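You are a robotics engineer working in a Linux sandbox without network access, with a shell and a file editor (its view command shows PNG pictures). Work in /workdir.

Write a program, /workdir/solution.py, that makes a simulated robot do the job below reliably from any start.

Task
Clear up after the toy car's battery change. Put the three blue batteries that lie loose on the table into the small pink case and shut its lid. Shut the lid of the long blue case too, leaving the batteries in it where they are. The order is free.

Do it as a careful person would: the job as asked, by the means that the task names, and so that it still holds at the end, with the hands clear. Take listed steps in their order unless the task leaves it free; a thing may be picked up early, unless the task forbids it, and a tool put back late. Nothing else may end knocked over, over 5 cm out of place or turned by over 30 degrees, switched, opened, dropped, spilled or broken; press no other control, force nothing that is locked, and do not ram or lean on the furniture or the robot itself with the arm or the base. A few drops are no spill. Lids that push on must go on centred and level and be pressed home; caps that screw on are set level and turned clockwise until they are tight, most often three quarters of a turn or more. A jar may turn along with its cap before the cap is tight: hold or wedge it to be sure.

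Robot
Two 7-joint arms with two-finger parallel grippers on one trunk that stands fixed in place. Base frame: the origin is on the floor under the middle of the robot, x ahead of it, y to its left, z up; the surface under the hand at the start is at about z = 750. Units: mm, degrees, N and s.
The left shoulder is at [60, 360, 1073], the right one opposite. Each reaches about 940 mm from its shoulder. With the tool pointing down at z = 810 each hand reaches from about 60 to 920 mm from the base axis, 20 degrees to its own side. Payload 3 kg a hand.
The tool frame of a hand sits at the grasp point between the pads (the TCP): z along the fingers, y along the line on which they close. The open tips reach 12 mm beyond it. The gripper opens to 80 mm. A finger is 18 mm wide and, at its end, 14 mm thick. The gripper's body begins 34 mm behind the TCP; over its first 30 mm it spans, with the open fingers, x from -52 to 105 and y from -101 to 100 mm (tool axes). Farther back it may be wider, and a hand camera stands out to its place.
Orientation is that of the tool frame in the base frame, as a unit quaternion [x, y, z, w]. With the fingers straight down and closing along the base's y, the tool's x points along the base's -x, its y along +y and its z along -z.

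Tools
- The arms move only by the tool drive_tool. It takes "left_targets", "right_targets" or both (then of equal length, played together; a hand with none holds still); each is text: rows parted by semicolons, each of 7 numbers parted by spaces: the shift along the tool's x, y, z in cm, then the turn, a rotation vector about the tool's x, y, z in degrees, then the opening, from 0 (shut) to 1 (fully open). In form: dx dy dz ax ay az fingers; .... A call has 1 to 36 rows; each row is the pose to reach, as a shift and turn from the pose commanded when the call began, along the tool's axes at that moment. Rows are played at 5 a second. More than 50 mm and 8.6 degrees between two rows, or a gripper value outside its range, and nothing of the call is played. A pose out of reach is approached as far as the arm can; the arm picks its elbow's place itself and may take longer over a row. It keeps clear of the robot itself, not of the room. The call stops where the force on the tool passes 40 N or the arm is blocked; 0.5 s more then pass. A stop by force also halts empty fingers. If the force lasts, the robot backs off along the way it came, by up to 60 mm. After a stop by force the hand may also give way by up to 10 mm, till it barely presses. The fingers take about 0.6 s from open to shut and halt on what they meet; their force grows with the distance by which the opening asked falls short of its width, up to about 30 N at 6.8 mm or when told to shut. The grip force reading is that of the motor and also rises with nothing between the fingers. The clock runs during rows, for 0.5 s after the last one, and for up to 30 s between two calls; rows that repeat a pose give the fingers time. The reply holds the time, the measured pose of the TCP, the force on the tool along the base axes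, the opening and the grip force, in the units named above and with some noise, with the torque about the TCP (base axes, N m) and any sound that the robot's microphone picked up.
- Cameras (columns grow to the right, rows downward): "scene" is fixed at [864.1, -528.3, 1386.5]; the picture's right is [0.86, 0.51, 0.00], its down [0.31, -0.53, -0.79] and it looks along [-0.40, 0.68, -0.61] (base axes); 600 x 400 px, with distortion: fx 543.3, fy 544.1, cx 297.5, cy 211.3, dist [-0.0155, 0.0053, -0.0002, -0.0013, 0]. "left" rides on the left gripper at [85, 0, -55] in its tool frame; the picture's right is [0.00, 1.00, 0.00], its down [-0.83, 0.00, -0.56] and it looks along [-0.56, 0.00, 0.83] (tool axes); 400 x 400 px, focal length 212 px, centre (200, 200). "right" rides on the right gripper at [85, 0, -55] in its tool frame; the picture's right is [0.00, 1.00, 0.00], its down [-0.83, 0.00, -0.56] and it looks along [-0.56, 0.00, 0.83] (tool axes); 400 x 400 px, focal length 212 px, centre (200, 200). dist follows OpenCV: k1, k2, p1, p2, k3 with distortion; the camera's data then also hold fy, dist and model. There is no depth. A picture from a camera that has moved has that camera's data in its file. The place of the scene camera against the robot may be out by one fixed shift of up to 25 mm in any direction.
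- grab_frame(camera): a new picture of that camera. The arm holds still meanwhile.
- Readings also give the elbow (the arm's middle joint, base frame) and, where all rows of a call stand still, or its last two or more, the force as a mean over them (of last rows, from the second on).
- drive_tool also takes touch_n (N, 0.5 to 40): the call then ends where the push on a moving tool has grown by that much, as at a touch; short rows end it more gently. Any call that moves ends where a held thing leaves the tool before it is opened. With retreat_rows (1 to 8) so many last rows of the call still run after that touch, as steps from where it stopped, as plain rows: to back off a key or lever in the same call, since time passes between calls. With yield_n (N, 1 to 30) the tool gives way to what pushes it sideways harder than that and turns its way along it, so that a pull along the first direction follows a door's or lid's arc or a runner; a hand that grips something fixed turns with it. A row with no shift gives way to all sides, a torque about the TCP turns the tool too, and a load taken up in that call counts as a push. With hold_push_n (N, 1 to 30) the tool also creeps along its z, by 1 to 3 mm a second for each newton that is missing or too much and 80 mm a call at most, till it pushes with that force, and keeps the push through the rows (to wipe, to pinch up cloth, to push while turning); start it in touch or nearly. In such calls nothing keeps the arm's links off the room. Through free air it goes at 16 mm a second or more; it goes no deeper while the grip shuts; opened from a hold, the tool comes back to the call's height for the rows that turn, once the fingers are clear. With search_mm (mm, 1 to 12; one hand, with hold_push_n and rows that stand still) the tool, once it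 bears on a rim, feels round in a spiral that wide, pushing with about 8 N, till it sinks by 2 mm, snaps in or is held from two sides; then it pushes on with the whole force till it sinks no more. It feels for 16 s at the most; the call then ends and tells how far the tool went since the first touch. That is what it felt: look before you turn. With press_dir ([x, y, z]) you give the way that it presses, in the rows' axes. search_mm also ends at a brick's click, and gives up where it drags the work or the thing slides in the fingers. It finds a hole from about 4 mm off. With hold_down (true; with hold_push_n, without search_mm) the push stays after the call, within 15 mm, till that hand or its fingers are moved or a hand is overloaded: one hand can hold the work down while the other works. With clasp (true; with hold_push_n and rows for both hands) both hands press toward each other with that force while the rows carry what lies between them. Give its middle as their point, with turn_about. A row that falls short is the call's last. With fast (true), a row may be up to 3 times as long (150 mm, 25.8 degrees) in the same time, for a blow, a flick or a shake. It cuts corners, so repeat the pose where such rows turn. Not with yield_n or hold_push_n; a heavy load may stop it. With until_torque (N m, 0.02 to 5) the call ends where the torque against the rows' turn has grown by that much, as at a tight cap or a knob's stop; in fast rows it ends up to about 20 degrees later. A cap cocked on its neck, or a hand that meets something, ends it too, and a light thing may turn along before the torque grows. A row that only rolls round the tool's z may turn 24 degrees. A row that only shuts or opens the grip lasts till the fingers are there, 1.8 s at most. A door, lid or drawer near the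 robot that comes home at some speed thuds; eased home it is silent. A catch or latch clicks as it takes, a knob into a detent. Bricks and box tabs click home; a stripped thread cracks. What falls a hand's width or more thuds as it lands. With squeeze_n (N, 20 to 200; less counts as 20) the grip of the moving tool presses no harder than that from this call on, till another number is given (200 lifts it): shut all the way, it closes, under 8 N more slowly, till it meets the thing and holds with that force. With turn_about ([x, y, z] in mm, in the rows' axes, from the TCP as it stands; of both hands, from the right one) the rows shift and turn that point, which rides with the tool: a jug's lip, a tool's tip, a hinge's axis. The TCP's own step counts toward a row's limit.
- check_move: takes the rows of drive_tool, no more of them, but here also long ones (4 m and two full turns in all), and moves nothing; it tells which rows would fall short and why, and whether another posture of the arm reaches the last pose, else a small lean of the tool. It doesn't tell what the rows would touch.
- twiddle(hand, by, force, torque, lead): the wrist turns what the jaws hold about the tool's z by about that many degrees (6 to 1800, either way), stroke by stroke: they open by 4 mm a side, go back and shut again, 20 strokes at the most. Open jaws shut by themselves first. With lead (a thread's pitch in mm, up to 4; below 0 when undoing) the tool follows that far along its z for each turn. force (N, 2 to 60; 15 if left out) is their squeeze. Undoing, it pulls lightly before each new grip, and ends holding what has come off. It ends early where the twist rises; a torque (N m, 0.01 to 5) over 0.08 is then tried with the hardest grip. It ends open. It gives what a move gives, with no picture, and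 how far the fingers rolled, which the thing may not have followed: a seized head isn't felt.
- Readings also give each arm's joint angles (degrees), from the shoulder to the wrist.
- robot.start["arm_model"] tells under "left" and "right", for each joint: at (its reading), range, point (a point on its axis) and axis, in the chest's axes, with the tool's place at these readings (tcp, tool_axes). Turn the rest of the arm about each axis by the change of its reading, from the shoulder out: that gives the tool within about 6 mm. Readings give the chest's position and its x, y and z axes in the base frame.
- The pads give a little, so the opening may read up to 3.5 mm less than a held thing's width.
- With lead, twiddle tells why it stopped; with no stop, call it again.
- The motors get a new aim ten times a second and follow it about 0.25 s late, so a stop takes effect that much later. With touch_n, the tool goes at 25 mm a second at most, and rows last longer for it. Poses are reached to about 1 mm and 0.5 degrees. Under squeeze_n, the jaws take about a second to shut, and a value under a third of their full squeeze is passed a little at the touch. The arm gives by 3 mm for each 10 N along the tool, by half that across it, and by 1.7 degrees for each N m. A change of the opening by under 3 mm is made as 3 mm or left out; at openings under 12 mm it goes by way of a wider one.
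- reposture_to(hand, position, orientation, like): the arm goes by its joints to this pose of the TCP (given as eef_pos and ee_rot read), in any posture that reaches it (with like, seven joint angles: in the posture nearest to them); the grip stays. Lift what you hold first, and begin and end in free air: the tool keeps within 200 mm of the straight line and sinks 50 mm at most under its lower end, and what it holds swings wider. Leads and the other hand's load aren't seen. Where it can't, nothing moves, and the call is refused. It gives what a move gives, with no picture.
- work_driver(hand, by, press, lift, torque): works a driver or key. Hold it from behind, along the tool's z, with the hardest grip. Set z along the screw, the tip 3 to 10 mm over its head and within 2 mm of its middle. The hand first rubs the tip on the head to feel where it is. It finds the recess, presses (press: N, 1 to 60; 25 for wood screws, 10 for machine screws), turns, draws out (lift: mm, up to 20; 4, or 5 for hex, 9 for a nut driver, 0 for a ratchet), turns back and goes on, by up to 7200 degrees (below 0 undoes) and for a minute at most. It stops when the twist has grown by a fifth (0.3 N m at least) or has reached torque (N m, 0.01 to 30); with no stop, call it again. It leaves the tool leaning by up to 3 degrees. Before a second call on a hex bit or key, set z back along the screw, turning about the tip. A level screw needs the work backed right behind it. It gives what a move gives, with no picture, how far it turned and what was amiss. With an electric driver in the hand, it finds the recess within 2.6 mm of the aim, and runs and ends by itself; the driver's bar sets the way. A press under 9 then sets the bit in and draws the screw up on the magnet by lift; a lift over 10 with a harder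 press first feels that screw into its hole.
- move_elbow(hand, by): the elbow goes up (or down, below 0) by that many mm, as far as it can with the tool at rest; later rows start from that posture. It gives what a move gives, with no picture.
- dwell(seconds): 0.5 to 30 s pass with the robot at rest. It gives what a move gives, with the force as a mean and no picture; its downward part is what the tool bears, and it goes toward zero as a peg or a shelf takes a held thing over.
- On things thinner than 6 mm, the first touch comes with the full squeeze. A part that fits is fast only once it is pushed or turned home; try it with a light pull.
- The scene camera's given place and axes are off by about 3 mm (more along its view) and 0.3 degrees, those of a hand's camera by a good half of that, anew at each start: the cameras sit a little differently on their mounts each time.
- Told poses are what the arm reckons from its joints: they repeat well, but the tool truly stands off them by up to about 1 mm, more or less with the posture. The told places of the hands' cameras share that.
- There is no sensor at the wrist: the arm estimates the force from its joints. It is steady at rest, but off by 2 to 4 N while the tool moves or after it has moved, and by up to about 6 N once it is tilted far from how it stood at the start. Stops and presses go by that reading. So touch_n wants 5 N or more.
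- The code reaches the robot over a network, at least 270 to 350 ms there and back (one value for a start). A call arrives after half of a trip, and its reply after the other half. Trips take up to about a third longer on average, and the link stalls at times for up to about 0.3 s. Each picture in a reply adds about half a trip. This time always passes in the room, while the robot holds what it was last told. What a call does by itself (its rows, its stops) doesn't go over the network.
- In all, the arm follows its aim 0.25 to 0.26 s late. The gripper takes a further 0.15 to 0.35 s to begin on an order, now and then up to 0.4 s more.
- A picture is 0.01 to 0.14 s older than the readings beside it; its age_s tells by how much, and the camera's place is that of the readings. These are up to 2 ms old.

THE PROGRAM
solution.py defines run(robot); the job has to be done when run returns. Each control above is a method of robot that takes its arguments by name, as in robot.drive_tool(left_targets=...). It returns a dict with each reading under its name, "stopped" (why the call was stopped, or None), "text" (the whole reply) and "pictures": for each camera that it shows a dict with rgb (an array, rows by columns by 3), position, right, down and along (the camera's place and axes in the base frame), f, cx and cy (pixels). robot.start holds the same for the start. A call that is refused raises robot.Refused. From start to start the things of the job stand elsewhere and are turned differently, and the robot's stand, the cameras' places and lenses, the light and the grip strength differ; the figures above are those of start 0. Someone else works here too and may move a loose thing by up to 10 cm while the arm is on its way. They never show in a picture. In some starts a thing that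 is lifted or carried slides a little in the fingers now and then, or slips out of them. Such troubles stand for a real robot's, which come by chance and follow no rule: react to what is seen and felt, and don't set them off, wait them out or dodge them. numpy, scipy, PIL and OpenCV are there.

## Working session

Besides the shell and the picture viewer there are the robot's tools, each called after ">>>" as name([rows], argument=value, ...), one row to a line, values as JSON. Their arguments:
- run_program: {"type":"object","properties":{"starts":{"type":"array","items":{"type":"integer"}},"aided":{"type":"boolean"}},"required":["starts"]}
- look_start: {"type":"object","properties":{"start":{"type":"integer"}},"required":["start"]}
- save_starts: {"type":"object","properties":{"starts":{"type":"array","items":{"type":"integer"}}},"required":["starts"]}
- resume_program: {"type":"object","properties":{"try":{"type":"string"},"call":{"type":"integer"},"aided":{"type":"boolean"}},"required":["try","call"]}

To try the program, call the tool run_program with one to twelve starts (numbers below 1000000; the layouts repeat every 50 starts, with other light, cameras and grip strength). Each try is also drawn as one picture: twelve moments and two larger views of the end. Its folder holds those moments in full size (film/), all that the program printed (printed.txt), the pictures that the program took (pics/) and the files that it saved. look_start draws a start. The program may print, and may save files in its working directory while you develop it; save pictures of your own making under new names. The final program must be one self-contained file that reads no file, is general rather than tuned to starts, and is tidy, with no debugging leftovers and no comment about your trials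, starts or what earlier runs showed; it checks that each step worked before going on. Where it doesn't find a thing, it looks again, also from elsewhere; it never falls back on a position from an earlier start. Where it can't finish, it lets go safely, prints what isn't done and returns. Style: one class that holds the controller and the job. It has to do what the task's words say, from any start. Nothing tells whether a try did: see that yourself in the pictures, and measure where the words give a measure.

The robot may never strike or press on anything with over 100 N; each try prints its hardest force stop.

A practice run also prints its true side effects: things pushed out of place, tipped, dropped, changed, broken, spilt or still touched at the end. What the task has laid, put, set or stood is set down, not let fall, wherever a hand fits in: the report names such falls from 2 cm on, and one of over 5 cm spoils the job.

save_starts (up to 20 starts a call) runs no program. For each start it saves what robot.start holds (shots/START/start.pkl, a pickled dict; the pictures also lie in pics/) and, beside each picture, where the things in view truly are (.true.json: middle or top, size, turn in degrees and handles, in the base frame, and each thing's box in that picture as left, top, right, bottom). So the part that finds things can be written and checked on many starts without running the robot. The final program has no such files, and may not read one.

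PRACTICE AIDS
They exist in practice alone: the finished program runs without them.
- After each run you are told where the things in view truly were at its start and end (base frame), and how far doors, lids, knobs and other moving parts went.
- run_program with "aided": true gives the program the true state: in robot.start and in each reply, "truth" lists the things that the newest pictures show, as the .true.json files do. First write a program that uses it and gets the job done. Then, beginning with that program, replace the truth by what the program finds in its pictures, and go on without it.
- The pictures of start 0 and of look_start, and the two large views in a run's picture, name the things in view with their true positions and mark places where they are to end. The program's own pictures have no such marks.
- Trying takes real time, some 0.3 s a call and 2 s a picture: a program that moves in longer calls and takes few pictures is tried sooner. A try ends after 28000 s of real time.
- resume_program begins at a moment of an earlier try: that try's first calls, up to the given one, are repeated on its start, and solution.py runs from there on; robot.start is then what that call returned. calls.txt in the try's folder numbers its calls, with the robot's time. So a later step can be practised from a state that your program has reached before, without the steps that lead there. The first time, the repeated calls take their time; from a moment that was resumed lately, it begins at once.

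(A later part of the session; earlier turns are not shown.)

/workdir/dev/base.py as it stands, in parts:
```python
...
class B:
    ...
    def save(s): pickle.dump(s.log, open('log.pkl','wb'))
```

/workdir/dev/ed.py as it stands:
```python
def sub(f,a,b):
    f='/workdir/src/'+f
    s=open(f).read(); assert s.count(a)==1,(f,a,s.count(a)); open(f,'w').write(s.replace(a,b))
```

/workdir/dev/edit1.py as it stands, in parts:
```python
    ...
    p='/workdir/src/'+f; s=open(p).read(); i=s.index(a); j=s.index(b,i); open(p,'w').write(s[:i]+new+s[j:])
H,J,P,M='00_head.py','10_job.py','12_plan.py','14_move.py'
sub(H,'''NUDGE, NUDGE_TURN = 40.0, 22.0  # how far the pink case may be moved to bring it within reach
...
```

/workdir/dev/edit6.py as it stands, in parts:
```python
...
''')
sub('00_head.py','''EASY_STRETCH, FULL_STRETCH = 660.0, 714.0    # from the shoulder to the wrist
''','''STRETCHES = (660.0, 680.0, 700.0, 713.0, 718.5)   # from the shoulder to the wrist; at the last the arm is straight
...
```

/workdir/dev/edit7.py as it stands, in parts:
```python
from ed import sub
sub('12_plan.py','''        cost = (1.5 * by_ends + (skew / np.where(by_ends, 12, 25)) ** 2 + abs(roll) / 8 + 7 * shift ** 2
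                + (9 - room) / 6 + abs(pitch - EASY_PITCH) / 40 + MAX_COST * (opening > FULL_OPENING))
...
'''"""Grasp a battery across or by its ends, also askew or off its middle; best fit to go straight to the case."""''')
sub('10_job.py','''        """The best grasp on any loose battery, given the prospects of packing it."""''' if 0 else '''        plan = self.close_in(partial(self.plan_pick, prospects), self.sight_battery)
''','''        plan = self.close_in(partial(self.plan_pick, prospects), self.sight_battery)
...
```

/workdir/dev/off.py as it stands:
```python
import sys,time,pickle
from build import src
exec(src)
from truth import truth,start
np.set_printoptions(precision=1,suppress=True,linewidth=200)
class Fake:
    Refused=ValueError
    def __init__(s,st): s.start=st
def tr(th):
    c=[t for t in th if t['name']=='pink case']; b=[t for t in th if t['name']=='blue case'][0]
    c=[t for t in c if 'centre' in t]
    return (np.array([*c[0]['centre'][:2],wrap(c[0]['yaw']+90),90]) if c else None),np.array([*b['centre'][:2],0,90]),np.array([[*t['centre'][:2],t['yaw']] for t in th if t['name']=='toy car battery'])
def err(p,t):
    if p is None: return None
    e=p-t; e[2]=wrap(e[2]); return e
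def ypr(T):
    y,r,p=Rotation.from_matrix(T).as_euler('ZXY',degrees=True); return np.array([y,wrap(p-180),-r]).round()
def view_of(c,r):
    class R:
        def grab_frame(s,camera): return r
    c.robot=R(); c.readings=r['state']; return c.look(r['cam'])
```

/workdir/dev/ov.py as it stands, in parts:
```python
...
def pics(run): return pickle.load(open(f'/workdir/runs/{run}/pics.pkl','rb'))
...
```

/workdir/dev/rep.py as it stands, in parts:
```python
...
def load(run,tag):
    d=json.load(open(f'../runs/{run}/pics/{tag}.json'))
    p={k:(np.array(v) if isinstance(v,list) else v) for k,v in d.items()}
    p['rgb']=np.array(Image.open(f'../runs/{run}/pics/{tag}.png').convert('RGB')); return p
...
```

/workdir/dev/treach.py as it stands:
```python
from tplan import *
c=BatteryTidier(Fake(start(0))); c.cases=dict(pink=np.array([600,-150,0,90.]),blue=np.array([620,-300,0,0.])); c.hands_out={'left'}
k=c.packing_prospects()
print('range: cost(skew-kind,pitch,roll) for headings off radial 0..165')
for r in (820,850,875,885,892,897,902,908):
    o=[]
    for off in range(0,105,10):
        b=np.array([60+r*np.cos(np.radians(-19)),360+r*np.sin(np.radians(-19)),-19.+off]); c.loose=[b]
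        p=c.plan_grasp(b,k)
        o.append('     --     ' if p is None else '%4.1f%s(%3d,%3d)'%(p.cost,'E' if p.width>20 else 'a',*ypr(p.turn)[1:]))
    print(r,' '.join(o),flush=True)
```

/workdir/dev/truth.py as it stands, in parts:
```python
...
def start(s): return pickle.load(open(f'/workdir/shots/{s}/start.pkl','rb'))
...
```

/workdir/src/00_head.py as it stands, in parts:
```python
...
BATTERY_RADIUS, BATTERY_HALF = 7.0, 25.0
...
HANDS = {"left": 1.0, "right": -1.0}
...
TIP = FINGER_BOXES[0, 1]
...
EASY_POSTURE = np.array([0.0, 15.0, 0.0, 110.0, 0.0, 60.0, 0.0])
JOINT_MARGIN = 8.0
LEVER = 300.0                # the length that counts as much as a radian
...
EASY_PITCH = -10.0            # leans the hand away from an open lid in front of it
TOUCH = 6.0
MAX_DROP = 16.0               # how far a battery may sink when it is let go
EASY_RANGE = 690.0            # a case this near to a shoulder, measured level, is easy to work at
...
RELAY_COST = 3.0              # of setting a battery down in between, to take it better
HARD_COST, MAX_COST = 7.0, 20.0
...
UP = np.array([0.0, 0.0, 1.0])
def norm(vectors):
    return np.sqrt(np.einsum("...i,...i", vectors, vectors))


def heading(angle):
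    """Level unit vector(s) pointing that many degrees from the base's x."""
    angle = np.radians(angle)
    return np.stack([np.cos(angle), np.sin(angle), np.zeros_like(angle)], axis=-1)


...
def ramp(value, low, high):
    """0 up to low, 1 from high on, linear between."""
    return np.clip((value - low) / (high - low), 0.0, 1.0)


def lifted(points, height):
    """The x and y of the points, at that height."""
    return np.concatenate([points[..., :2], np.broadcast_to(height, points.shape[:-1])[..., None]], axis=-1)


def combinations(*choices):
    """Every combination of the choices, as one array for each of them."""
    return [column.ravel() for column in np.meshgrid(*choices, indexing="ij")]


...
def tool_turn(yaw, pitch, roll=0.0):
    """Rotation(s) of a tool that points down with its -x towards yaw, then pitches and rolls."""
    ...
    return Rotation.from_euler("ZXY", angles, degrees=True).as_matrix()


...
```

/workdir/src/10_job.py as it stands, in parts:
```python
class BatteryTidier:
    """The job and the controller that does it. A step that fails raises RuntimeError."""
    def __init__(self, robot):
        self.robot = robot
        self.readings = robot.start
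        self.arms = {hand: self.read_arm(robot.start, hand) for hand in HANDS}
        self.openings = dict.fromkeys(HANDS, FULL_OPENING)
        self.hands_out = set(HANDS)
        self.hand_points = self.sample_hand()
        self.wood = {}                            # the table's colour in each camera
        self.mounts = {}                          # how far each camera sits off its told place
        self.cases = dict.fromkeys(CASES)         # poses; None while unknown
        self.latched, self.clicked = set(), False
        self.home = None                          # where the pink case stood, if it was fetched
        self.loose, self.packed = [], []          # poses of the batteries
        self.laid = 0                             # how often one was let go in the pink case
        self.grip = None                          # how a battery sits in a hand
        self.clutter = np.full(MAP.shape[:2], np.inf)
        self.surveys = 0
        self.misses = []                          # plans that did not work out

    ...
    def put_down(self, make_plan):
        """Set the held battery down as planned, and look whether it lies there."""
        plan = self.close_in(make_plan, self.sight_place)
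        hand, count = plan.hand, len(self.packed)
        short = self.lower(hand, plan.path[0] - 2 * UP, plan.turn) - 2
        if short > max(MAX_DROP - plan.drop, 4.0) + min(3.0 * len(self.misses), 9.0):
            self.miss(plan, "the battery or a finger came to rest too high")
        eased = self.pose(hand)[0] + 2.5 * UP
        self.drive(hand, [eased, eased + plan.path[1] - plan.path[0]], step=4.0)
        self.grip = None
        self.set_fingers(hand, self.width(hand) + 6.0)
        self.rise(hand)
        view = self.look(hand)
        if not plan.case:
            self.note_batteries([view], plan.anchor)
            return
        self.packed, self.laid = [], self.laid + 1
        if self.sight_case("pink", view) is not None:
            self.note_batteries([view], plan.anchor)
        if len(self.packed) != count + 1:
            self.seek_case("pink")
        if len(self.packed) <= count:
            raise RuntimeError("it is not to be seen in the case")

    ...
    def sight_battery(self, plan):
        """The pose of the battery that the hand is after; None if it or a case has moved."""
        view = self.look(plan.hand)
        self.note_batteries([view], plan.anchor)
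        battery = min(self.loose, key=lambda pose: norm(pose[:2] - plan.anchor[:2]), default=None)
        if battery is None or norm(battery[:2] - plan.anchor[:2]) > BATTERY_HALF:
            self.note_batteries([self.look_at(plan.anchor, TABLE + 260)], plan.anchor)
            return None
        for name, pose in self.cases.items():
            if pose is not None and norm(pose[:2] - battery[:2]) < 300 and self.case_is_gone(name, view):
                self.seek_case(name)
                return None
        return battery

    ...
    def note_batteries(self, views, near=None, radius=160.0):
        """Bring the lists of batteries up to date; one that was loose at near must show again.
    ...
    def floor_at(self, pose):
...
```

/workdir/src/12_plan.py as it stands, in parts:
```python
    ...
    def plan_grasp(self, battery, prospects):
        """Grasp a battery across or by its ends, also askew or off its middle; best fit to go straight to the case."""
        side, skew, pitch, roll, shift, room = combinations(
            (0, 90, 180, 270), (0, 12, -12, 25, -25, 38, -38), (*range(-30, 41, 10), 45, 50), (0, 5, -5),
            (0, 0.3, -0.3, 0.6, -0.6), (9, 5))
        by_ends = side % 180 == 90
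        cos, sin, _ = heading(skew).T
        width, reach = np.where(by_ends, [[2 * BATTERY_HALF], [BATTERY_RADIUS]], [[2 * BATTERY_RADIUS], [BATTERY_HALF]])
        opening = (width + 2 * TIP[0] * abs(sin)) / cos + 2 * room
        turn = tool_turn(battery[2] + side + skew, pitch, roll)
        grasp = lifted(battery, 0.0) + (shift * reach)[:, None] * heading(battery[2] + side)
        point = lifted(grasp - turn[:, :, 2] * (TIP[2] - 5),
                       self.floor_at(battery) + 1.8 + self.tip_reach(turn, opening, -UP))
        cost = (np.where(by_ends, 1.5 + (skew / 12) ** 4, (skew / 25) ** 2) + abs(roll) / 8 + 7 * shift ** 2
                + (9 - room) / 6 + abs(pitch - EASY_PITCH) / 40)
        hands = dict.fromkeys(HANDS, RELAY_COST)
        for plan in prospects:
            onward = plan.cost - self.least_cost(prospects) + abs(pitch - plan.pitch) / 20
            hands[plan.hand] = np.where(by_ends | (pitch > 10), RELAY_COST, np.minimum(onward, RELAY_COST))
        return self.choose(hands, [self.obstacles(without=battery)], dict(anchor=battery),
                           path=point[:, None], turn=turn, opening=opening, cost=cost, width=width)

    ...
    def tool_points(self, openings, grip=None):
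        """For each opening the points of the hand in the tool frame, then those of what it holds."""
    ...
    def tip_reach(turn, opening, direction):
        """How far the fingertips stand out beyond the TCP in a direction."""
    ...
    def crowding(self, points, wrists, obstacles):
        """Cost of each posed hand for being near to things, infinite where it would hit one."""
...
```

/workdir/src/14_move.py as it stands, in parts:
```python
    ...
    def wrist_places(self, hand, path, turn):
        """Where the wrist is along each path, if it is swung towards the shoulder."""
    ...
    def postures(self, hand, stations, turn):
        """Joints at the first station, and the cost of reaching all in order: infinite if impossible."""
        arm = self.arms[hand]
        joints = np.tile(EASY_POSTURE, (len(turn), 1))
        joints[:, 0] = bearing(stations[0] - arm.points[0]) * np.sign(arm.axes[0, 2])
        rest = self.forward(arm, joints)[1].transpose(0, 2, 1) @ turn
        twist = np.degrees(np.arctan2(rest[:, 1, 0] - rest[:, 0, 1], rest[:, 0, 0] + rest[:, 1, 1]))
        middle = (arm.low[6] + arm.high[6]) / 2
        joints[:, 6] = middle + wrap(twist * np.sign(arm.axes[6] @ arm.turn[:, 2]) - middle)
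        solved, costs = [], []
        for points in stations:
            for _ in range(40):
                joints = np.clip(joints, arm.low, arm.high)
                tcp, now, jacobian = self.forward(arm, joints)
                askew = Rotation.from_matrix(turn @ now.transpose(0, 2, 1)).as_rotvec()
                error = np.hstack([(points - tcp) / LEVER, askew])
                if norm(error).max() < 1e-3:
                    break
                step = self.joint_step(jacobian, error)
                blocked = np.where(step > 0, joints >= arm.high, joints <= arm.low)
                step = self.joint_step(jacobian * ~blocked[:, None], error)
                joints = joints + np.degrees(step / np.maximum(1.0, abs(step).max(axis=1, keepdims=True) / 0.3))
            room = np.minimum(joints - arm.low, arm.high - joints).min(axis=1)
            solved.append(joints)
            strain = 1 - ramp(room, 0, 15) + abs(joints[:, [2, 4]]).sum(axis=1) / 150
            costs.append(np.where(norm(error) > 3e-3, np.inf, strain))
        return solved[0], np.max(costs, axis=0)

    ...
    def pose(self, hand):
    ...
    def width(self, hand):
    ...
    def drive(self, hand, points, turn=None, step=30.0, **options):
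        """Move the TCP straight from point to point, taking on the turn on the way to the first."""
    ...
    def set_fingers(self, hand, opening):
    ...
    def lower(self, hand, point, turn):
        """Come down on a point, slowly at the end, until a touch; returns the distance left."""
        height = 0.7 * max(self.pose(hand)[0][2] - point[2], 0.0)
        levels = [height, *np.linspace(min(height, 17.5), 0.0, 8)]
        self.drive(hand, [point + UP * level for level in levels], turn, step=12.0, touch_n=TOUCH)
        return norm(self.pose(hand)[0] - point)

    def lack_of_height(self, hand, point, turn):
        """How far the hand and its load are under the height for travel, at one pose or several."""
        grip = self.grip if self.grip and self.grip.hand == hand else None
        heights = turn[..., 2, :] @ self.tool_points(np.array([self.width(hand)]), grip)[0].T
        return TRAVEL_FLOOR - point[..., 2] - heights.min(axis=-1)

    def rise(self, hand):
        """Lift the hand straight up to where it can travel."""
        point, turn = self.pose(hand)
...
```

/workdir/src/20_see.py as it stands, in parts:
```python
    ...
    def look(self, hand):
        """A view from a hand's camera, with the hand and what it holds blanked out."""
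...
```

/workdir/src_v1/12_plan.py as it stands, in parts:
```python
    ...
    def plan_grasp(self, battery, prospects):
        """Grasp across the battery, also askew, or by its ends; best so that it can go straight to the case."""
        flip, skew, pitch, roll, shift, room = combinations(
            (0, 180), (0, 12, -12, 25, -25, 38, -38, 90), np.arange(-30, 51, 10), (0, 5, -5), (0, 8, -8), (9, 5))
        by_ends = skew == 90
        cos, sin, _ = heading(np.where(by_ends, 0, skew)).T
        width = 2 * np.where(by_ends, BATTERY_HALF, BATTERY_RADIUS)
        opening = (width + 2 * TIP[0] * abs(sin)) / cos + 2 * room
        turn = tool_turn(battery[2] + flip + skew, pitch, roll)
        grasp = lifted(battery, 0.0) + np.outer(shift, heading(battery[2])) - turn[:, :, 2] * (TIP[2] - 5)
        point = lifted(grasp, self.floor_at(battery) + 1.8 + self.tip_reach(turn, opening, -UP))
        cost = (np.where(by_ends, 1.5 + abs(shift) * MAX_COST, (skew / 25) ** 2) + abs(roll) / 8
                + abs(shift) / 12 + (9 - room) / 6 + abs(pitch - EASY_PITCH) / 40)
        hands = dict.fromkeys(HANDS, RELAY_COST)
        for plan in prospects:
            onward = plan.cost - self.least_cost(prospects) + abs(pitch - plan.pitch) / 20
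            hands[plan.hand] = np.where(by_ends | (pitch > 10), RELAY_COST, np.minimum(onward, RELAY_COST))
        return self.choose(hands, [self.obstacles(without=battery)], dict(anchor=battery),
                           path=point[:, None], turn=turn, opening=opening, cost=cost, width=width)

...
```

View /workdir/dev/m1.png

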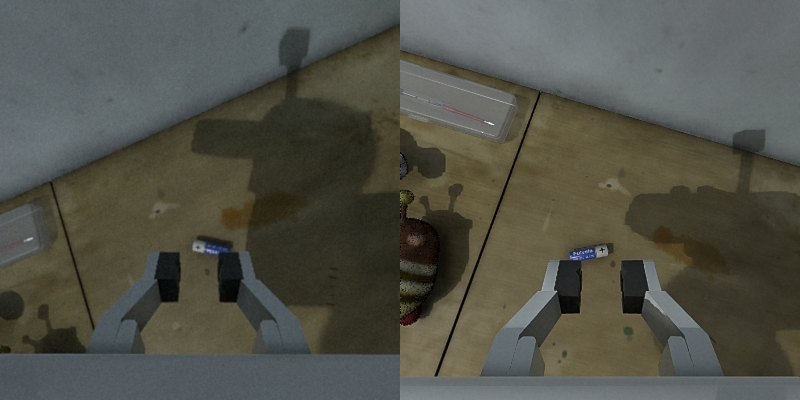

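```bash
cd /workdir/dev; cat > edit8.py <<'E'
from ed import sub
sub('12_plan.py','''        opening = (width + 2 * TIP[0] * abs(sin)) / cos + 2 * room
''','''        opening = np.maximum((width + 2 * TIP[0] * abs(sin)) / cos + 2 * room, PEEP_OPENING * (pitch > 35))
''')
sub('00_head.py','''TOUCH = 6.0
''','''PEEP_OPENING = 55.0           # a hand that leans far out sees what is under it only between its fingers
TOUCH = 6.0
''')
sub('10_job.py','''        view = self.look(plan.hand)
        self.note_batteries([view], plan.anchor)
        battery = min(self.loose, key=lambda pose: norm(pose[:2] - plan.anchor[:2]), default=None)
        if battery is None or norm(battery[:2] - plan.anchor[:2]) > BATTERY_HALF:
''','''        if self.width(plan.hand) < plan.opening - 4.0:
            self.set_fingers(plan.hand, plan.opening)
        view = self.look(plan.hand)
        self.note_batteries([view], plan.anchor)
        battery = min(self.loose, key=lambda pose: norm(pose[:2] - plan.anchor[:2]), default=None)
        if battery is None or norm(battery[:2] - plan.anchor[:2]) > BATTERY_HALF:
            self.misses.append(plan)
''')
sub('10_job.py','''        if short > max(MAX_DROP - plan.drop, 4.0) + min(3.0 * len(self.misses), 9.0):
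''','''        if short > max(MAX_DROP - plan.drop, 4.0) + min(3.0 * self.blocked, 9.0):
            self.blocked += 1
''')
sub('10_job.py','''        self.laid = 0                             # how often one was let go in the pink case
''','''        self.laid = 0                             # how often one was let go in the pink case
        self.blocked = 0                          # how often one could not be brought down
''')
sub('14_move.py','''        """Come down on a point, slowly at the end, until a touch; returns the distance left."""
        height = 0.7 * max(self.pose(hand)[0][2] - point[2], 0.0)
        levels = [height, *np.linspace(min(height, 17.5), 0.0, 8)]
        self.drive(hand, [point + UP * level for level in levels], turn, step=12.0, touch_n=TOUCH)
        return norm(self.pose(hand)[0] - point)
''','''        """Come down on a point, slowly at the end, until a touch; returns the distance left.

        The force reading is rough, so an early touch counts only if it comes again at the same place.
        """
        left = np.inf
        for _ in range(4):
            height = 0.7 * max(self.pose(hand)[0][2] - point[2], 0.0)
            levels = [height, *np.linspace(min(height, 17.5), 0.0, 8)]
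            self.drive(hand, [point + UP * level for level in levels], turn, step=12.0, touch_n=TOUCH)
            left, before = norm(self.pose(hand)[0] - point), left
            if left < 4.0 or left > before - 3.0:
                break
        return left
''')
E
python edit8.py; OMP_NUM_THREADS=1 python treach.py | tail -5 | cut -c1-160; python build.py tail.py
```

```text
885  7.0a( 40,  0)  7.2a(-30,  5)  7.5a( 40,  0)  7.9a( 40,  0)  8.7a( 40,  0)  9.3a( 45,  0) 10.3a( 45, -5) 10.4E( 40,  5)  9.7E( 40,  0)  8.9E( 40,  0)  9.1E(
892  7.9a( 40,  0)  8.2a( 40,  0)  8.4a( 40,  0)  8.9a( 45,  0)  9.6a( 45, -5) 10.3a( 45, -5) 11.6a( 45, -5) 11.2E( 45,  5) 10.6E( 45,  5) 10.2E( 45,  0) 10.2E(
897  8.7a( 45,  0)  8.9a( 45,  0)  9.1a( 45,  0)  9.7a( 45, -5) 10.4a( 45, -5) 11.8a( 50, -5) 13.3a( 50, -5) 13.3E( 45,  5) 12.6E( 45,  5) 12.3E( 45,  5) 12.3E(
902 10.2a( 40,  0) 10.4a( 40,  0) 10.7a( 45,  0) 11.3a( 45,  0) 12.2a( 45, -5) 13.9a( 45, -5) 16.0a( 50, -5) 16.9E( 45,  5) 16.0E( 45,  5) 15.9E( 45,  5) 15.9E(
908 11.7a( 45,  5) 11.9a( 45, -5) 12.4a( 45, -5) 13.8a( 45, -5) 15.1a( 45, -5) 17.6a( 50, -5)      --           --           --           --           --     
1366 lines
```

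>>> run_program(starts=[49,6,26], aided=true)

```text
start 49: the program ran to its end; ended at 328 s after 139 calls; force stops 0; side effects: none; picture: runs/027_start49/film.png
truly, at the start (base frame, mm): toy car battery middle [907.0, 65.0, 757.0], turned 55.0 degrees; pink case top [724.0, -171.0, 754.0], turned -95.0 degrees; toy car battery middle [772.0, 199.0, 757.0], turned -136.0 degrees; toy car battery middle [653.0, 108.0, 757.0], turned -88.0 degrees; pink case lid middle [774.0, -175.0, 818.0], turned to 90.0 degrees (shut 0.0, open 95.0); blue case lid middle [663.0, -300.0, 808.0], turned to 90.0 degrees (shut 0.0, open 95.0); new battery middle [600.0, -234.0, 761.0], turned -88.0 degrees; blue case middle [620.0, -300.0, 760.0], turned -90.0 degrees; new battery middle [616.0, -236.0, 761.0], turned -91.0 degrees; new battery middle [633.0, -242.0, 761.0], turned 94.0 degrees; pink case middle [724.0, -171.0, 761.0], turned -95.0 degrees; plush bee middle [817.0, 317.0, 778.0]; remote control middle [712.0, 440.0, 763.0], turned -86.0 degrees
truly, at the end (base frame, mm): toy car battery middle [931.0, 79.0, 757.0], turned 48.0 degrees; pink case top [724.0, -170.0, 754.0], turned -95.0 degrees; toy car battery middle [724.0, -160.0, 761.0], turned 166.0 degrees; toy car battery middle [738.0, -131.0, 761.0], turned 160.0 degrees; pink case lid middle [774.0, -175.0, 818.0], turned to 90.0 degrees (shut 0.0, open 95.0); blue case lid middle [620.0, -300.0, 775.0], turned to -0.0 degrees (shut 0.0, open 95.0)
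truly, parts that move: pink case lid turns from 0 (shut) to 95 (open) degrees: 90 at the start, 90 to 90 on the way, 90 at the end; blue case lid turns from 0 (shut) to 95 (open) degrees: 90 at the start, -0 to 90 on the way, -0 at the end; front wheel pair turns from 0 (shut) to 360 (open) degrees: -0 at the start, -0 to -0 on the way, -0 at the end; rear wheel pair turns from 0 (shut) to 360 (open) degrees: -0 at the start, -0 to -0 on the way, -0 at the end; test button slides from 0 (shut) to 3 (open) mm: -0 at the start, -0 to -0 on the way, -0 at the end; clear case lid turns from 0 (shut) to 95 (open) degrees: -0 at the start, -0 to -0 on the way, -0 at the end; reverse button slides from 0 (shut) to 2 (open) mm: -0 at the start, -0 to -0 on the way, -0 at the end; forward button slides from 0 (shut) to 2 (open) mm: -0 at the start, -0 to -0 on the way, -0 at the end
Could not pick up battery 3: the fingers did not close on the battery
Could not pick up battery 3: neither hand has the reach and the room for it
Could not pick up battery 3: neither hand has the reach and the room for it
Could not pick up battery 3: neither hand has the reach and the room for it
Could not pick up battery 3: neither hand has the reach and the room for it
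Not done: the pink case is not shut; only 2 of 3 batteries were seen in the pink case

start 6: the program ran to its end; ended at 281 s after 104 calls; force stops 0; side effects: none; picture: runs/027_start6/film.png
truly, at the start (base frame, mm): toy car battery middle [808.0, 203.0, 757.0], turned 37.0 degrees; pink case top [738.0, 94.0, 754.0], turned -171.0 degrees; toy car battery middle [937.0, 217.0, 757.0], turned -65.0 degrees; toy car battery middle [545.0, 41.0, 757.0], turned -81.0 degrees; pink case lid middle [746.0, 45.0, 818.0], turned to 90.0 degrees (shut 0.0, open 95.0); blue case lid middle [713.0, -200.0, 808.0], turned to 90.0 degrees (shut 0.0, open 95.0); new battery middle [650.0, -134.0, 761.0], turned -88.0 degrees; new battery middle [666.0, -136.0, 761.0], turned -91.0 degrees; new battery middle [683.0, -142.0, 761.0], turned 94.0 degrees; blue case middle [670.0, -200.0, 760.0], turned -90.0 degrees; pink case middle [738.0, 94.0, 761.0], turned -171.0 degrees
truly, at the end (base frame, mm): toy car battery middle [767.0, 103.0, 761.0], turned -80.0 degrees; pink case top [739.0, 94.0, 754.0], turned -171.0 degrees; toy car battery middle [717.0, 92.0, 761.0], turned 100.0 degrees; toy car battery middle [783.0, 99.0, 761.0], turned -84.0 degrees; pink case lid middle [739.0, 95.0, 777.0], turned to -0.0 degrees (shut 0.0, open 95.0); blue case lid middle [669.0, -200.0, 775.0], turned to -0.0 degrees (shut 0.0, open 95.0)
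truly, parts that move: pink case lid turns from 0 (shut) to 95 (open) degrees: 90 at the start, -0 to 90 on the way, -0 at the end; blue case lid turns from 0 (shut) to 95 (open) degrees: 90 at the start, -0 to 90 on the way, -0 at the end; reverse button slides from 0 (shut) to 2 (open) mm: -0 at the start, -0 to -0 on the way, -0 at the end; rear wheel pair turns from 0 (shut) to 360 (open) degrees: -0 at the start, -0 to -0 on the way, -0 at the end; front wheel pair turns from 0 (shut) to 360 (open) degrees: -0 at the start, -0 to -0 on the way, -0 at the end; test button slides from 0 (shut) to 3 (open) mm: -0 at the start, -0 to -0 on the way, -0 at the end; forward button slides from 0 (shut) to 2 (open) mm: -0 at the start, -0 to -0 on the way, -0 at the end; clear case lid turns from 0 (shut) to 95 (open) degrees: -0 at the start, -0 to -0 on the way, -0 at the end
Done: batteries packed, both lids shut.

start 26: the program ran to its end; ended at 366 s after 130 calls; force stops 0; side effects: none; picture: runs/027_start26/film.png
truly, at the start (base frame, mm): toy car battery middle [861.0, 47.0, 757.0], turned 159.0 degrees; pink case top [745.0, -210.0, 754.0], turned 155.0 degrees; toy car battery middle [710.0, -85.0, 757.0], turned -61.0 degrees; toy car battery middle [770.0, 170.0, 757.0], turned -137.0 degrees; pink case lid middle [724.0, -255.0, 818.0], turned to 90.0 degrees (shut 0.0, open 95.0); blue case lid middle [663.0, -300.0, 808.0], turned to 90.0 degrees (shut 0.0, open 95.0); blue case middle [620.0, -300.0, 760.0], turned -90.0 degrees; new battery middle [600.0, -234.0, 761.0], turned -88.0 degrees; new battery middle [616.0, -236.0, 761.0], turned -91.0 degrees; new battery middle [633.0, -242.0, 761.0], turned 94.0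 degrees; pink case middle [745.0, -210.0, 761.0], turned 155.0 degrees; plush bee middle [817.0, 317.0, 778.0]
truly, at the end (base frame, mm): toy car battery middle [723.0, -198.0, 761.0], turned 65.0 degrees; pink case top [746.0, -210.0, 754.0], turned 155.0 degrees; toy car battery middle [787.0, -225.0, 761.0], turned -116.0 degrees; toy car battery middle [754.0, -208.0, 761.0], turned -115.0 degrees; pink case lid middle [746.0, -209.0, 777.0], turned to -0.0 degrees (shut 0.0, open 95.0); blue case lid middle [619.0, -300.0, 775.0], turned to -0.0 degrees (shut 0.0, open 95.0)
truly, parts that move: pink case lid turns from 0 (shut) to 95 (open) degrees: 90 at the start, -0 to 90 on the way, -0 at the end; blue case lid turns from 0 (shut) to 95 (open) degrees: 90 at the start, -0 to 90 on the way, -0 at the end; reverse button slides from 0 (shut) to 2 (open) mm: -0 at the start, -0 to -0 on the way, -0 at the end; forward button slides from 0 (shut) to 2 (open) mm: -0 at the start, -0 to -0 on the way, -0 at the end; rear wheel pair turns from 0 (shut) to 360 (open) degrees: -0 at the start, -0 to -0 on the way, -0 at the end; front wheel pair turns from 0 (shut) to 360 (open) degrees: -0 at the start, -0 to -0 on the way, -0 at the end; test button slides from 0 (shut) to 3 (open) mm: -0 at the start, -0 to -0 on the way, -0 at the end; clear case lid turns from 0 (shut) to 95 (open) degrees: -0 at the start, -0 to -0 on the way, -0 at the end
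Done: batteries packed, both lids shut.
```

```bash
cd /workdir; awk '/== pick up battery 3/{f=1} f' runs/027_start49/log.txt | head -15 | sed 's/packed.*true/ true/' | cut -c1-200; echo; awk '/== pick up battery 3/{f=1} f' runs/027_start6/log.txt | head -16 | sed 's/packed.*true/ true/' | cut -c1-200; python - <<'E'
import pickle,numpy as np,re
from PIL import Image
a=pickle.load(open('runs/027_start49/pics.pkl','rb'))
t=open('runs/027_start49/log.txt').read(); t=t[t.index('== pick up battery 3'):]
k=[int(x) for x in re.findall(r'pic(\d+)',t)[:2]]; print(k)
Image.fromarray(np.hstack([a[i]['pictures']['left']['rgb'] for i in k])).save('dev/m1.png')
E
```

```text
== pick up battery 3
  PLAN left [898.3  66.5 771. ] [898.3  66.5 771. ] [156.  45.   5.] cost 12.1 open 73 drop 0.0  cpu 0.1
  travel left [898.3  66.5 941.2] [156.  45.   5.] [  19.6   58.7   -0.6   64.6   -0.7   11.5 -185.5]
#62 repos l 158.2 [834.0, -41.6, 979.6] [-134.   14.  -36.] F [-2.7, -1.4, 0.1] w 18.9 J [ 28  52  -1  67  -9  24 -95]  
#63 repos l 161.4 [898.5, 66.7, 940.9] [156.  45.   5.] F [-2.7, -0.2, 2.0] w 18.9 J [  18   59    2   64   -5   11 -183]  
#64 drive l 163.6 [898.5, 66.6, 940.9] [156.  45.   5.] F [-2.5, -0.1, 1.8] w 72.6 J [  18   59    2   64   -5   11 -182]  
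#65 pic19 left
    loose [906.   63.9  56.4]  true [907  65 757  55   0] [ 724 -160  761  166   23] [ 738 -131  761  160   46]
#66 drive l 170.1 [899.3, 66.4, 836.2] [158.  45.   5.] F [-2.4, -1.0, 0.5] w 72.6 J [  19   72   -1   55   -7    7 -178]  
#67 pic20 left
    loose [906.   63.9  55.7]  true [907  65 757  55   0] [ 724 -160  761  166   23] [ 738 -131  761  160   46]
#68 drive l 174.9 [899.2, 66.6, 771.2] [158.  45.   5.] F [-2.7, -2.0, 0.5] w 72.6 J [  18   86    1   40   -8    9 -178]  
#69 drive l 176.8 [899.0, 66.6, 771.2] [158.  45.   5.] F [-4.6, -0.1, -0.8] w 0.0 J [  18   86    1   40   -8    9 -178]  
#70 drive l 178.8 [899.1, 66.6, 771.2] [158.  45.   5.] F [-4.6, -0.2, -0.6] w 72.9 J [  18   86    1   40   -8    9 -178]  
#71 drive l 181.7 [899.3, 66.3, 940.6] [158.  45.   5.] F [-4.2, -2.1, -2.2] w 72.9 J [  18   59    1   64   -7   12 -179]  

== pick up battery 3
  PLAN left [932.4 217.4 771. ] [932.4 217.4 771. ] [-166.   45.   -5.] cost 11.2 open 73 drop 0.0  cpu 0.1
  travel left [932.4 217.4 941.2] [-166.   45.   -5.] [  17.9   58.7  -13.9   63.9  -18.1   16.9 -133.2]
#60 repos l 164.4 [932.9, 216.9, 941.6] [-166.   45.   -5.] F [-0.4, 3.4, -0.1] w 19.0 J [  17   59  -12   63  -21   18 -132]  
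#61 drive l 166.4 [932.4, 217.1, 941.5] [-166.   45.   -5.] F [-0.3, 1.8, 1.1] w 72.5 J [  17   59  -12   64  -21   18 -131]  
#62 pic19 left
    loose [937.2 218.3 295.7]  true [744  99 761 -81   1] [937 217 757 -65   0] [780 100 761 -84 102]
#63 drive l 172.8 [932.5, 217.2, 835.4] [-166.   45.   -5.] F [-0.4, 2.7, 1.6] w 72.5 J [  16   72  -14   56  -22   12 -127]  
#64 pic20 left
    loose [937.1 218.  294.8]  true [744  99 761 -81   1] [937 217 757 -65   0] [780 100 761 -84 102]
#65 drive l 177.5 [931.8, 217.3, 771.1] [-167.   45.   -5.] F [-0.4, 2.3, 2.2] w 72.5 J [  15   83  -14   44  -22   12 -127]  
#66 drive l 179.6 [932.2, 217.6, 771.3] [-167.   45.   -5.] F [-0.4, 1.3, 0.8] w 48.9 J [  14   83  -13   43  -22   13 -128]  
#67 drive l 182.8 [931.3, 216.9, 944.5] [-167.   45.   -5.] F [0.9, -0.6, 1.8] w 48.9 J [  15   58  -10   64  -22   17 -133]  
== put down battery 3
  PLAN left [533.8   0.  770.7] [533.8   0.  770.7] [-0.  0. -0.] cost 0.1 open 50 drop 0.0 None cpu 0.1
  travel left [533.8   0.  942.7] [-0.  0. -0.] [ 37.2  16.7  -0.  116.4   0.   46.9  37.2]
[19, 20]
```

```bash
cd /workdir/dev; cat > edit9.py <<'E'
from ed import sub
s=open('/workdir/src/12_plan.py').read()
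a=s.index('        """Grasp a battery across or by its ends'); b=s.index('        hands = dict.fromkeys(HANDS, RELAY_COST)')
sub('12_plan.py',s[a:b],'''        """Grasp across the battery, also askew, or by its ends; best so that it can go straight to the case."""
        flip, skew, pitch, roll, shift, room = combinations(
            (0, 180), (0, 12, -12, 25, -25, 38, -38, 90), (*range(-30, 41, 10), 45, 50), (0, 5, -5),
            (0, 8, -8, 15, -15), (9, 5))
        by_ends, floor, axis = skew == 90, self.floor_at(battery), heading(battery[2])
        cos, sin, _ = heading(np.where(by_ends, 0, skew)).T
        width = 2 * np.where(by_ends, BATTERY_HALF, BATTERY_RADIUS)
        opening = np.maximum((width + 2 * TIP[0] * abs(sin)) / cos + 2 * room, PEEP_OPENING * (pitch > 35))
        turn = tool_turn(battery[2] + flip + skew, pitch, roll)
        middle, ahead = lifted(battery, floor + BATTERY_RADIUS), turn[:, :, 2]
        aside = shift[:, None] * np.where(by_ends[:, None], heading(battery[2] + 90) / 4, axis)
        point = lifted(middle + aside - ahead * (TIP[2] - 5), floor + 1.8 + self.tip_reach(turn, opening, -UP))
        # The pads have to cover the middles of both ends, or else both meet the side short of an end.
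        uncovered = ((middle - point) * ahead).sum(axis=1) + BATTERY_HALF * abs(ahead @ axis) - TIP[2]
        insecure = np.where(by_ends, np.interp(uncovered, (-3.0, 0.0, 3.0), (1.5, 3.0, 7.5), right=np.inf),
                            (skew / 25) ** 2 + MAX_COST * (abs(shift) + abs(skew) / 3 > 21))
        cost = insecure + abs(roll) / 8 + (shift / 10) ** 2 + (9 - room) / 6 + abs(pitch - EASY_PITCH) / 40
''')
E
python edit9.py; OMP_NUM_THREADS=1 python treach.py | tail -6 | cut -c1-160; OMP_NUM_THREADS=1 python tplan.py 49 6 3 24; python build.py tail.py
```

```text
875  5.3a(-30,  0)  5.4a(-30,  5)  5.6a(-30,  5)  5.9a(-30,  5)  6.4a(-30,  5)  7.1a(-30,  5)  8.3a(-30,  5)  9.8a( 45, -5)  9.3E( 40,  0)  8.3E( 40,  0)  8.5E(
885  7.0a( 40,  0)  6.9a(-30,  5)  7.3a(-30,  5)  7.9a( 40,  0)  8.6a( 40,  0)  9.3a( 45,  0) 10.2a( 45, -5) 11.1a( 45, -5) 10.4E( 40,  0)  9.6E( 40,  0)  9.8E(
892  7.9a( 40,  0)  8.1a( 40,  0)  8.3a( 40,  0)  8.8a( 45,  0)  9.5a( 45, -5) 10.3a( 45, -5) 11.6a( 45, -5) 13.3a( 50, -5) 11.6E( 45,  0) 10.9E( 45,  0) 11.3E(
897  8.6a( 45,  0)  8.8a( 45,  0)  9.1a( 45,  0)  9.6a( 45, -5) 10.4a( 45, -5) 11.7a( 50, -5) 13.2a( 50, -5)      --      14.6E( 45,  0) 14.0E( 45,  0) 14.4E( 4
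902  9.9a( 40,  0) 10.2a( 40,  0) 10.5a( 45,  0) 11.0a( 45,  0) 12.4a( 50, -5) 14.5a( 50, -5) 16.0a( 50, -5)      --           --           --           --     
908 11.5a( 45,  5) 11.6a( 45, -5) 12.2a( 45, -5) 13.5a( 45, -5)      --           --           --           --           --           --           --     
49 Br(0,0)0.3 |gr(-20,0)0.4 pr(-20,0)1.5 |gl(-10,0)3.5 pl(-30,0)3.8 |AXl(45,5)19.2 STAGEl(0,0)0.1 |gr(-20,0)1.0 pr(-20,0)1.9 |Pr(0,0)0.6 t9
6 Br(0,0)0.3 |gl(-20,0)1.0 pl(-20,0)1.6 |gl(-10,0)0.6 pl(-20,0)1.5 |gl(45,0)11.4 STAGEl(45,0)0.5 |gl(-20,0)0.3 pl(-20,0)1.6 |Pl(-10,0)0.8 t31
3 Br(0,0)0.3 |gr(-20,0)0.7 pr(-25,0)2.7 |gr(-20,0)0.7 pr(-25,0)1.9 |AXl(-10,0)5.0 STAGEl(0,0)0.1 |gr(-20,0)1.3 pr(-25,0)2.0 |Pl(0,0)0.7 t17
24 Br(0,0)0.3 FETCHLl(0,0)1.5[-126   59    0] |gl(-10,0)0.3 pl(-15,0)2.1 |gl(-10,0)0.5 pl(-15,0)1.5 |AXl(-10,0)4.6 STAGEl(0,0)0.3 |gl(-10,0)0.6 pl(-15,0)2.1 |Pl(0,0)0.3 RETl(-15,0)1.0 t24
1369 lines
```

```bash
cd /workdir/dev; cat > t49.py <<'E'
from tplan import *
c=BatteryTidier(Fake(start(49))); c.cases=dict(pink=np.array([724,-171,-5,90.]),blue=np.array([620,-300,0,0.]))
b=np.array([907,65,55.]); mid=lifted(b,757.); axis=heading(55.)
print('pitch roll skew back | uncovered stretch crowd awkward joints')
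for pitch in (45,50,53):
  for roll,skew in ((0,0),(3,0),(0,4)):
    for back in (5,8):
        turn=tool_turn(np.array([145.+skew]),pitch,roll); op=np.array([60.])
        p=lifted(mid-back*heading(-35.),750+1.8+c.tip_reach(turn,op,-UP)[0])[None]
        z=turn[0,:,2]; unc=(mid-p[0])@z+25*abs(z@axis)-12
        w=c.wrist_places('left',p[:,None],turn); st=norm(w-c.arms['left'].points[0])[0,0]
        pts=c.tool_points(op)@turn.transpose(0,2,1)+p[:,None]
        cr=c.crowding(pts,w[:,0],[])[0]
        j,aw=c.postures('left',[lifted(p,940.),p,p],turn); j2,_=c.postures('left',[p],turn)
        print(pitch,roll,skew,back,'| %.1f %.1f %.1f %.1f'%(unc,st,cr,aw[0]),j2[0].round())
E
OMP_NUM_THREADS=1 python t49.py
```

```text
pitch roll skew back | uncovered stretch crowd awkward joints
45 0 0 5 | -1.6 719.9 0.3 inf [   5.   91.   34.   37.  -24.   15. -201.]
45 0 0 8 | 0.5 717.1 0.3 inf [   5.   91.   35.   37.  -25.   15. -201.]
45 3 0 5 | 0.9 718.6 0.2 inf [   7.   91.   30.   35.  -22.   15. -201.]
45 3 0 8 | 3.0 715.9 0.2 1.3 [   7.   90.   30.   37.  -22.   14. -201.]
45 0 4 5 | -0.4 719.2 0.3 inf [  11.   91.   22.   33.   -9.   15. -201.]
45 0 4 8 | 1.7 716.5 0.3 1.2 [  10.   89.   21.   37.   -8.   13. -201.]
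50 0 0 5 | -2.1 718.4 1.3 inf [   3.   91.   37.   42.  -27.    8. -201.]
50 0 0 8 | 0.2 715.7 1.3 inf [   2.   91.   37.   42.  -28.    7. -201.]
50 3 0 5 | 0.2 717.5 0.9 inf [   5.   91.   33.   40.  -26.    7. -201.]
50 3 0 8 | 2.5 714.8 0.9 inf [   4.   91.   34.   40.  -26.    7. -201.]
50 0 4 5 | -0.8 718.2 1.3 inf [   8.   91.   28.   38.  -15.    7. -201.]
50 0 4 8 | 1.5 715.5 1.3 1.3 [   8.   91.   28.   38.  -15.    6. -201.]
53 0 0 5 | -2.5 718.3 inf inf [   1.   91.   38.   44.  -28.    3. -201.]
53 0 0 8 | -0.1 715.6 inf inf [   1.   91.   38.   45.  -29.    3. -201.]
53 3 0 5 | -0.3 717.6 inf inf [   3.   91.   35.   43.  -27.    3. -201.]
53 3 0 8 | 2.1 714.9 inf inf [   3.   91.   35.   43.  -28.    2. -201.]
53 0 4 5 | -1.1 718.5 inf inf [   7.   91.   30.   40.  -17.    2. -201.]
53 0 4 8 | 1.3 715.8 inf inf [   6.   91.   30.   41.  -18.    2. -201.]
```

```bash
cd /workdir/dev; python - <<'E'
from ed import sub
sub('00_head.py','JOINT_MARGIN = 8.0','JOINT_MARGIN = 3.0')
sub('14_move.py','strain = 1 - ramp(room, 0, 15) + abs(','strain = np.interp(room, (0, 5, 20), (2.5, 1, 0)) + abs(')
E
OMP_NUM_THREADS=1 python t49.py | head -13; OMP_NUM_THREADS=1 python treach.py | tail -4 | cut -c1-160; OMP_NUM_THREADS=1 python tplan.py 49; python build.py tail.py
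```

```text
pitch roll skew back | uncovered stretch crowd awkward joints
45 0 0 5 | -1.6 719.9 0.3 2.9 [   9.   95.   34.   27.  -19.   19. -206.]
45 0 0 8 | 0.5 717.1 0.3 2.8 [   8.   91.   30.   35.  -15.   15. -206.]
45 3 0 5 | 0.9 718.6 0.2 2.7 [  10.   92.   25.   32.  -12.   16. -206.]
45 3 0 8 | 3.0 715.9 0.2 2.7 [   9.   89.   24.   38.  -10.   13. -206.]
45 0 4 5 | -0.4 719.2 0.3 2.6 [  14.   91.   15.   30.    3.   16. -206.]
45 0 4 8 | 1.7 716.5 0.3 2.6 [  13.   88.   16.   37.    3.   12. -206.]
50 0 0 5 | -2.1 718.4 1.3 inf [   5.   96.   41.   32.  -26.   12. -206.]
50 0 0 8 | 0.2 715.7 1.3 2.9 [   4.   94.   39.   37.  -23.   10. -206.]
50 3 0 5 | 0.2 717.5 0.9 2.9 [   7.   94.   35.   33.  -22.   10. -206.]
50 3 0 8 | 2.5 714.8 0.9 2.8 [   6.   91.   32.   39.  -19.    7. -206.]
50 0 4 5 | -0.8 718.2 1.3 2.7 [  11.   93.   25.   33.   -7.    8. -206.]
50 0 4 8 | 1.5 715.5 1.3 2.7 [   9.   90.   24.   39.   -6.    6. -206.]
892  7.9a( 40,  0)  8.1a( 40,  0)  8.3a( 40,  0)  8.8a( 45,  0)  9.5a( 45, -5) 10.3a( 45, -5) 11.6a( 45, -5) 13.3a( 50, -5) 13.0E( 45,  0) 10.9E( 45,  0) 11.3E(
897  8.6a( 45,  0)  8.8a( 45,  0)  9.1a( 45,  0)  9.6a( 45, -5) 10.4a( 45, -5) 11.7a( 50, -5) 13.2a( 50, -5)      --      15.8E( 45,  0) 14.0E( 45,  0) 14.4E( 4
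902  9.9a( 40,  0) 10.2a( 40,  0) 10.5a( 45,  0) 11.0a( 45,  0) 12.4a( 50, -5) 14.5a( 50, -5) 16.1a( 50, -5)      --           --           --           --     
908 11.5a( 45,  5) 11.6a( 45, -5) 12.2a( 45, -5) 13.5a( 45, -5)      --           --           --           --           --           --           --     
49 Br(0,0)0.3 |gr(-20,0)0.4 pr(-20,0)1.5 |gl(-10,0)3.5 pl(-30,0)3.8 |AXl(50,0)16.7 STAGEl(0,0)0.1 |gr(-20,0)1.0 pr(-20,0)1.9 |Pr(0,0)0.6 t9
1369 lines
```

```bash
cd /workdir/dev; python - <<'E'
from ed import sub
sub('12_plan.py','''                            (skew / 25) ** 2 + MAX_COST * (abs(shift) + abs(skew) / 3 > 21))
''','''                            np.where(abs(shift) + abs(skew) / 3 > 21, np.inf, (skew / 25) ** 2))
''')
sub('12_plan.py','hands = dict.fromkeys(HANDS, RELAY_COST)','hands = dict.fromkeys(HANDS, 0.0)')
sub('12_plan.py','np.where(by_ends | (pitch > 10), RELAY_COST, np.minimum(onward, RELAY_COST))','np.where(by_ends | (pitch > 10), 0.0, np.minimum(onward - RELAY_COST, 0.0))')
E
OMP_NUM_THREADS=1 python treach.py | tail -3 | cut -c1-160; OMP_NUM_THREADS=1 python tplan.py 49; python build.py tail.py
```

```text
897  5.6a( 45,  0)  5.8a( 45,  0)  6.1a( 45,  0)  6.6a( 45, -5)  7.4a( 45, -5)  8.7a( 50, -5) 10.2a( 50, -5)      --      12.8E( 45,  0) 11.0E( 45,  0) 11.4E( 4
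902  6.9a( 40,  0)  7.2a( 40,  0)  7.5a( 45,  0)  8.0a( 45,  0)  9.4a( 50, -5) 11.5a( 50, -5) 13.1a( 50, -5)      --           --           --           --     
908  8.5a( 45,  5)  8.6a( 45, -5)  9.2a( 45, -5) 10.5a( 45, -5)      --           --           --           --           --           --           --     
49 Br(0,0)0.3 |gr(-20,0)-2.6 pr(-20,0)1.5 |gl(-10,0)0.5 pl(-30,0)3.8 |AXl(50,0)13.7 STAGEl(0,0)0.1 |gr(-20,0)-2.0 pr(-20,0)1.9 |Pr(0,0)0.6 t8
1369 lines
```

>>> run_program(starts=[49,99], aided=true)

```text
start 49: the program ran to its end; ended at 286 s after 110 calls; force stops 0; side effects: none; picture: runs/028_start49/film.png
truly, at the start (base frame, mm): toy car battery middle [907.0, 65.0, 757.0], turned 55.0 degrees; pink case top [724.0, -171.0, 754.0], turned -95.0 degrees; toy car battery middle [772.0, 199.0, 757.0], turned -136.0 degrees; toy car battery middle [653.0, 108.0, 757.0], turned -88.0 degrees; pink case lid middle [774.0, -175.0, 818.0], turned to 90.0 degrees (shut 0.0, open 95.0); blue case lid middle [663.0, -300.0, 808.0], turned to 90.0 degrees (shut 0.0, open 95.0); new battery middle [600.0, -234.0, 761.0], turned -88.0 degrees; blue case middle [620.0, -300.0, 760.0], turned -90.0 degrees; new battery middle [616.0, -236.0, 761.0], turned -91.0 degrees; new battery middle [633.0, -242.0, 761.0], turned 94.0 degrees; pink case middle [724.0, -171.0, 761.0], turned -95.0 degrees; plush bee middle [817.0, 317.0, 778.0]; remote control middle [712.0, 440.0, 763.0], turned -86.0 degrees
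truly, at the end (base frame, mm): toy car battery middle [720.0, -191.0, 761.0], turned -13.0 degrees; pink case top [725.0, -170.0, 754.0], turned -95.0 degrees; toy car battery middle [726.0, -160.0, 761.0], turned 167.0 degrees; toy car battery middle [738.0, -131.0, 761.0], turned 160.0 degrees; pink case lid middle [723.0, -169.0, 777.0], turned to -0.0 degrees (shut 0.0, open 95.0); blue case lid middle [620.0, -300.0, 775.0], turned to -0.0 degrees (shut 0.0, open 95.0)
truly, parts that move: pink case lid turns from 0 (shut) to 95 (open) degrees: 90 at the start, -0 to 90.1 on the way, -0 at the end; blue case lid turns from 0 (shut) to 95 (open) degrees: 90 at the start, -0 to 90 on the way, -0 at the end; forward button slides from 0 (shut) to 2 (open) mm: -0 at the start, -0 to -0 on the way, -0 at the end; rear wheel pair turns from 0 (shut) to 360 (open) degrees: -0 at the start, -0 to -0 on the way, -0 at the end; front wheel pair turns from 0 (shut) to 360 (open) degrees: -0 at the start, -0 to -0 on the way, -0 at the end; test button slides from 0 (shut) to 3 (open) mm: -0 at the start, -0 to -0 on the way, -0 at the end; clear case lid turns from 0 (shut) to 95 (open) degrees: -0 at the start, -0 to -0 on the way, -0 at the end; reverse button slides from 0 (shut) to 2 (open) mm: -0 at the start, -0 to -0 on the way, -0 at the end
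Done: batteries packed, both lids shut.

start 99: the program ran to its end; ended at 279 s after 110 calls; force stops 0; side effects: none; picture: runs/028_start99/film.png
truly, at the start (base frame, mm): toy car battery middle [907.0, 65.0, 757.0], turned 55.0 degrees; pink case top [724.0, -171.0, 754.0], turned -95.0 degrees; toy car battery middle [772.0, 199.0, 757.0], turned -137.0 degrees; toy car battery middle [653.0, 108.0, 757.0], turned -88.0 degrees; pink case lid middle [774.0, -176.0, 818.0], turned to 90.0 degrees (shut 0.0, open 95.0); blue case lid middle [663.0, -300.0, 808.0], turned to 90.0 degrees (shut 0.0, open 95.0); new battery middle [600.0, -234.0, 761.0], turned -88.0 degrees; new battery middle [616.0, -236.0, 761.0], turned -91.0 degrees; new battery middle [633.0, -242.0, 761.0], turned 94.0 degrees; blue case middle [620.0, -300.0, 760.0], turned -90.0 degrees; plush bee middle [817.0, 317.0, 778.0]; pink case middle [724.0, -171.0, 761.0], turned -95.0 degrees; reverse button middle [747.0, 433.0, 777.0], slid to -0.0 (shut 0.0, open 2.0); remote control middle [712.0, 440.0, 763.0], turned -86.0 degrees; forward button middle [745.0, 450.0, 777.0], slid to -0.0 (shut 0.0, open 2.0)
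truly, at the end (base frame, mm): toy car battery middle [723.0, -196.0, 761.0], turned 167.0 degrees; pink case top [725.0, -170.0, 754.0], turned -95.0 degrees; toy car battery middle [726.0, -146.0, 761.0], turned 165.0 degrees; toy car battery middle [727.0, -125.0, 761.0], turned 175.0 degrees; pink case lid middle [724.0, -170.0, 777.0], turned to -0.0 degrees (shut 0.0, open 95.0); blue case lid middle [619.0, -300.0, 775.0], turned to -0.0 degrees (shut 0.0, open 95.0)
truly, parts that move: pink case lid turns from 0 (shut) to 95 (open) degrees: 90 at the start, -0 to 90 on the way, -0 at the end; blue case lid turns from 0 (shut) to 95 (open) degrees: 90 at the start, -0 to 90 on the way, -0 at the end; reverse button slides from 0 (shut) to 2 (open) mm: -0 at the start, -0 to -0 on the way, -0 at the end; forward button slides from 0 (shut) to 2 (open) mm: -0 at the start, -0 to -0 on the way, -0 at the end; front wheel pair turns from 0 (shut) to 360 (open) degrees: -0 at the start, -0 to -0 on the way, -0 at the end; rear wheel pair turns from 0 (shut) to 360 (open) degrees: -0 at the start, -0 to -0 on the way, -0 at the end; test button slides from 0 (shut) to 3 (open) mm: -0 at the start, -0 to -0 on the way, -0 at the end; clear case lid turns from 0 (shut) to 95 (open) degrees: -0 at the start, -0 to -0 on the way, -0 at the end
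Done: batteries packed, both lids shut.
```

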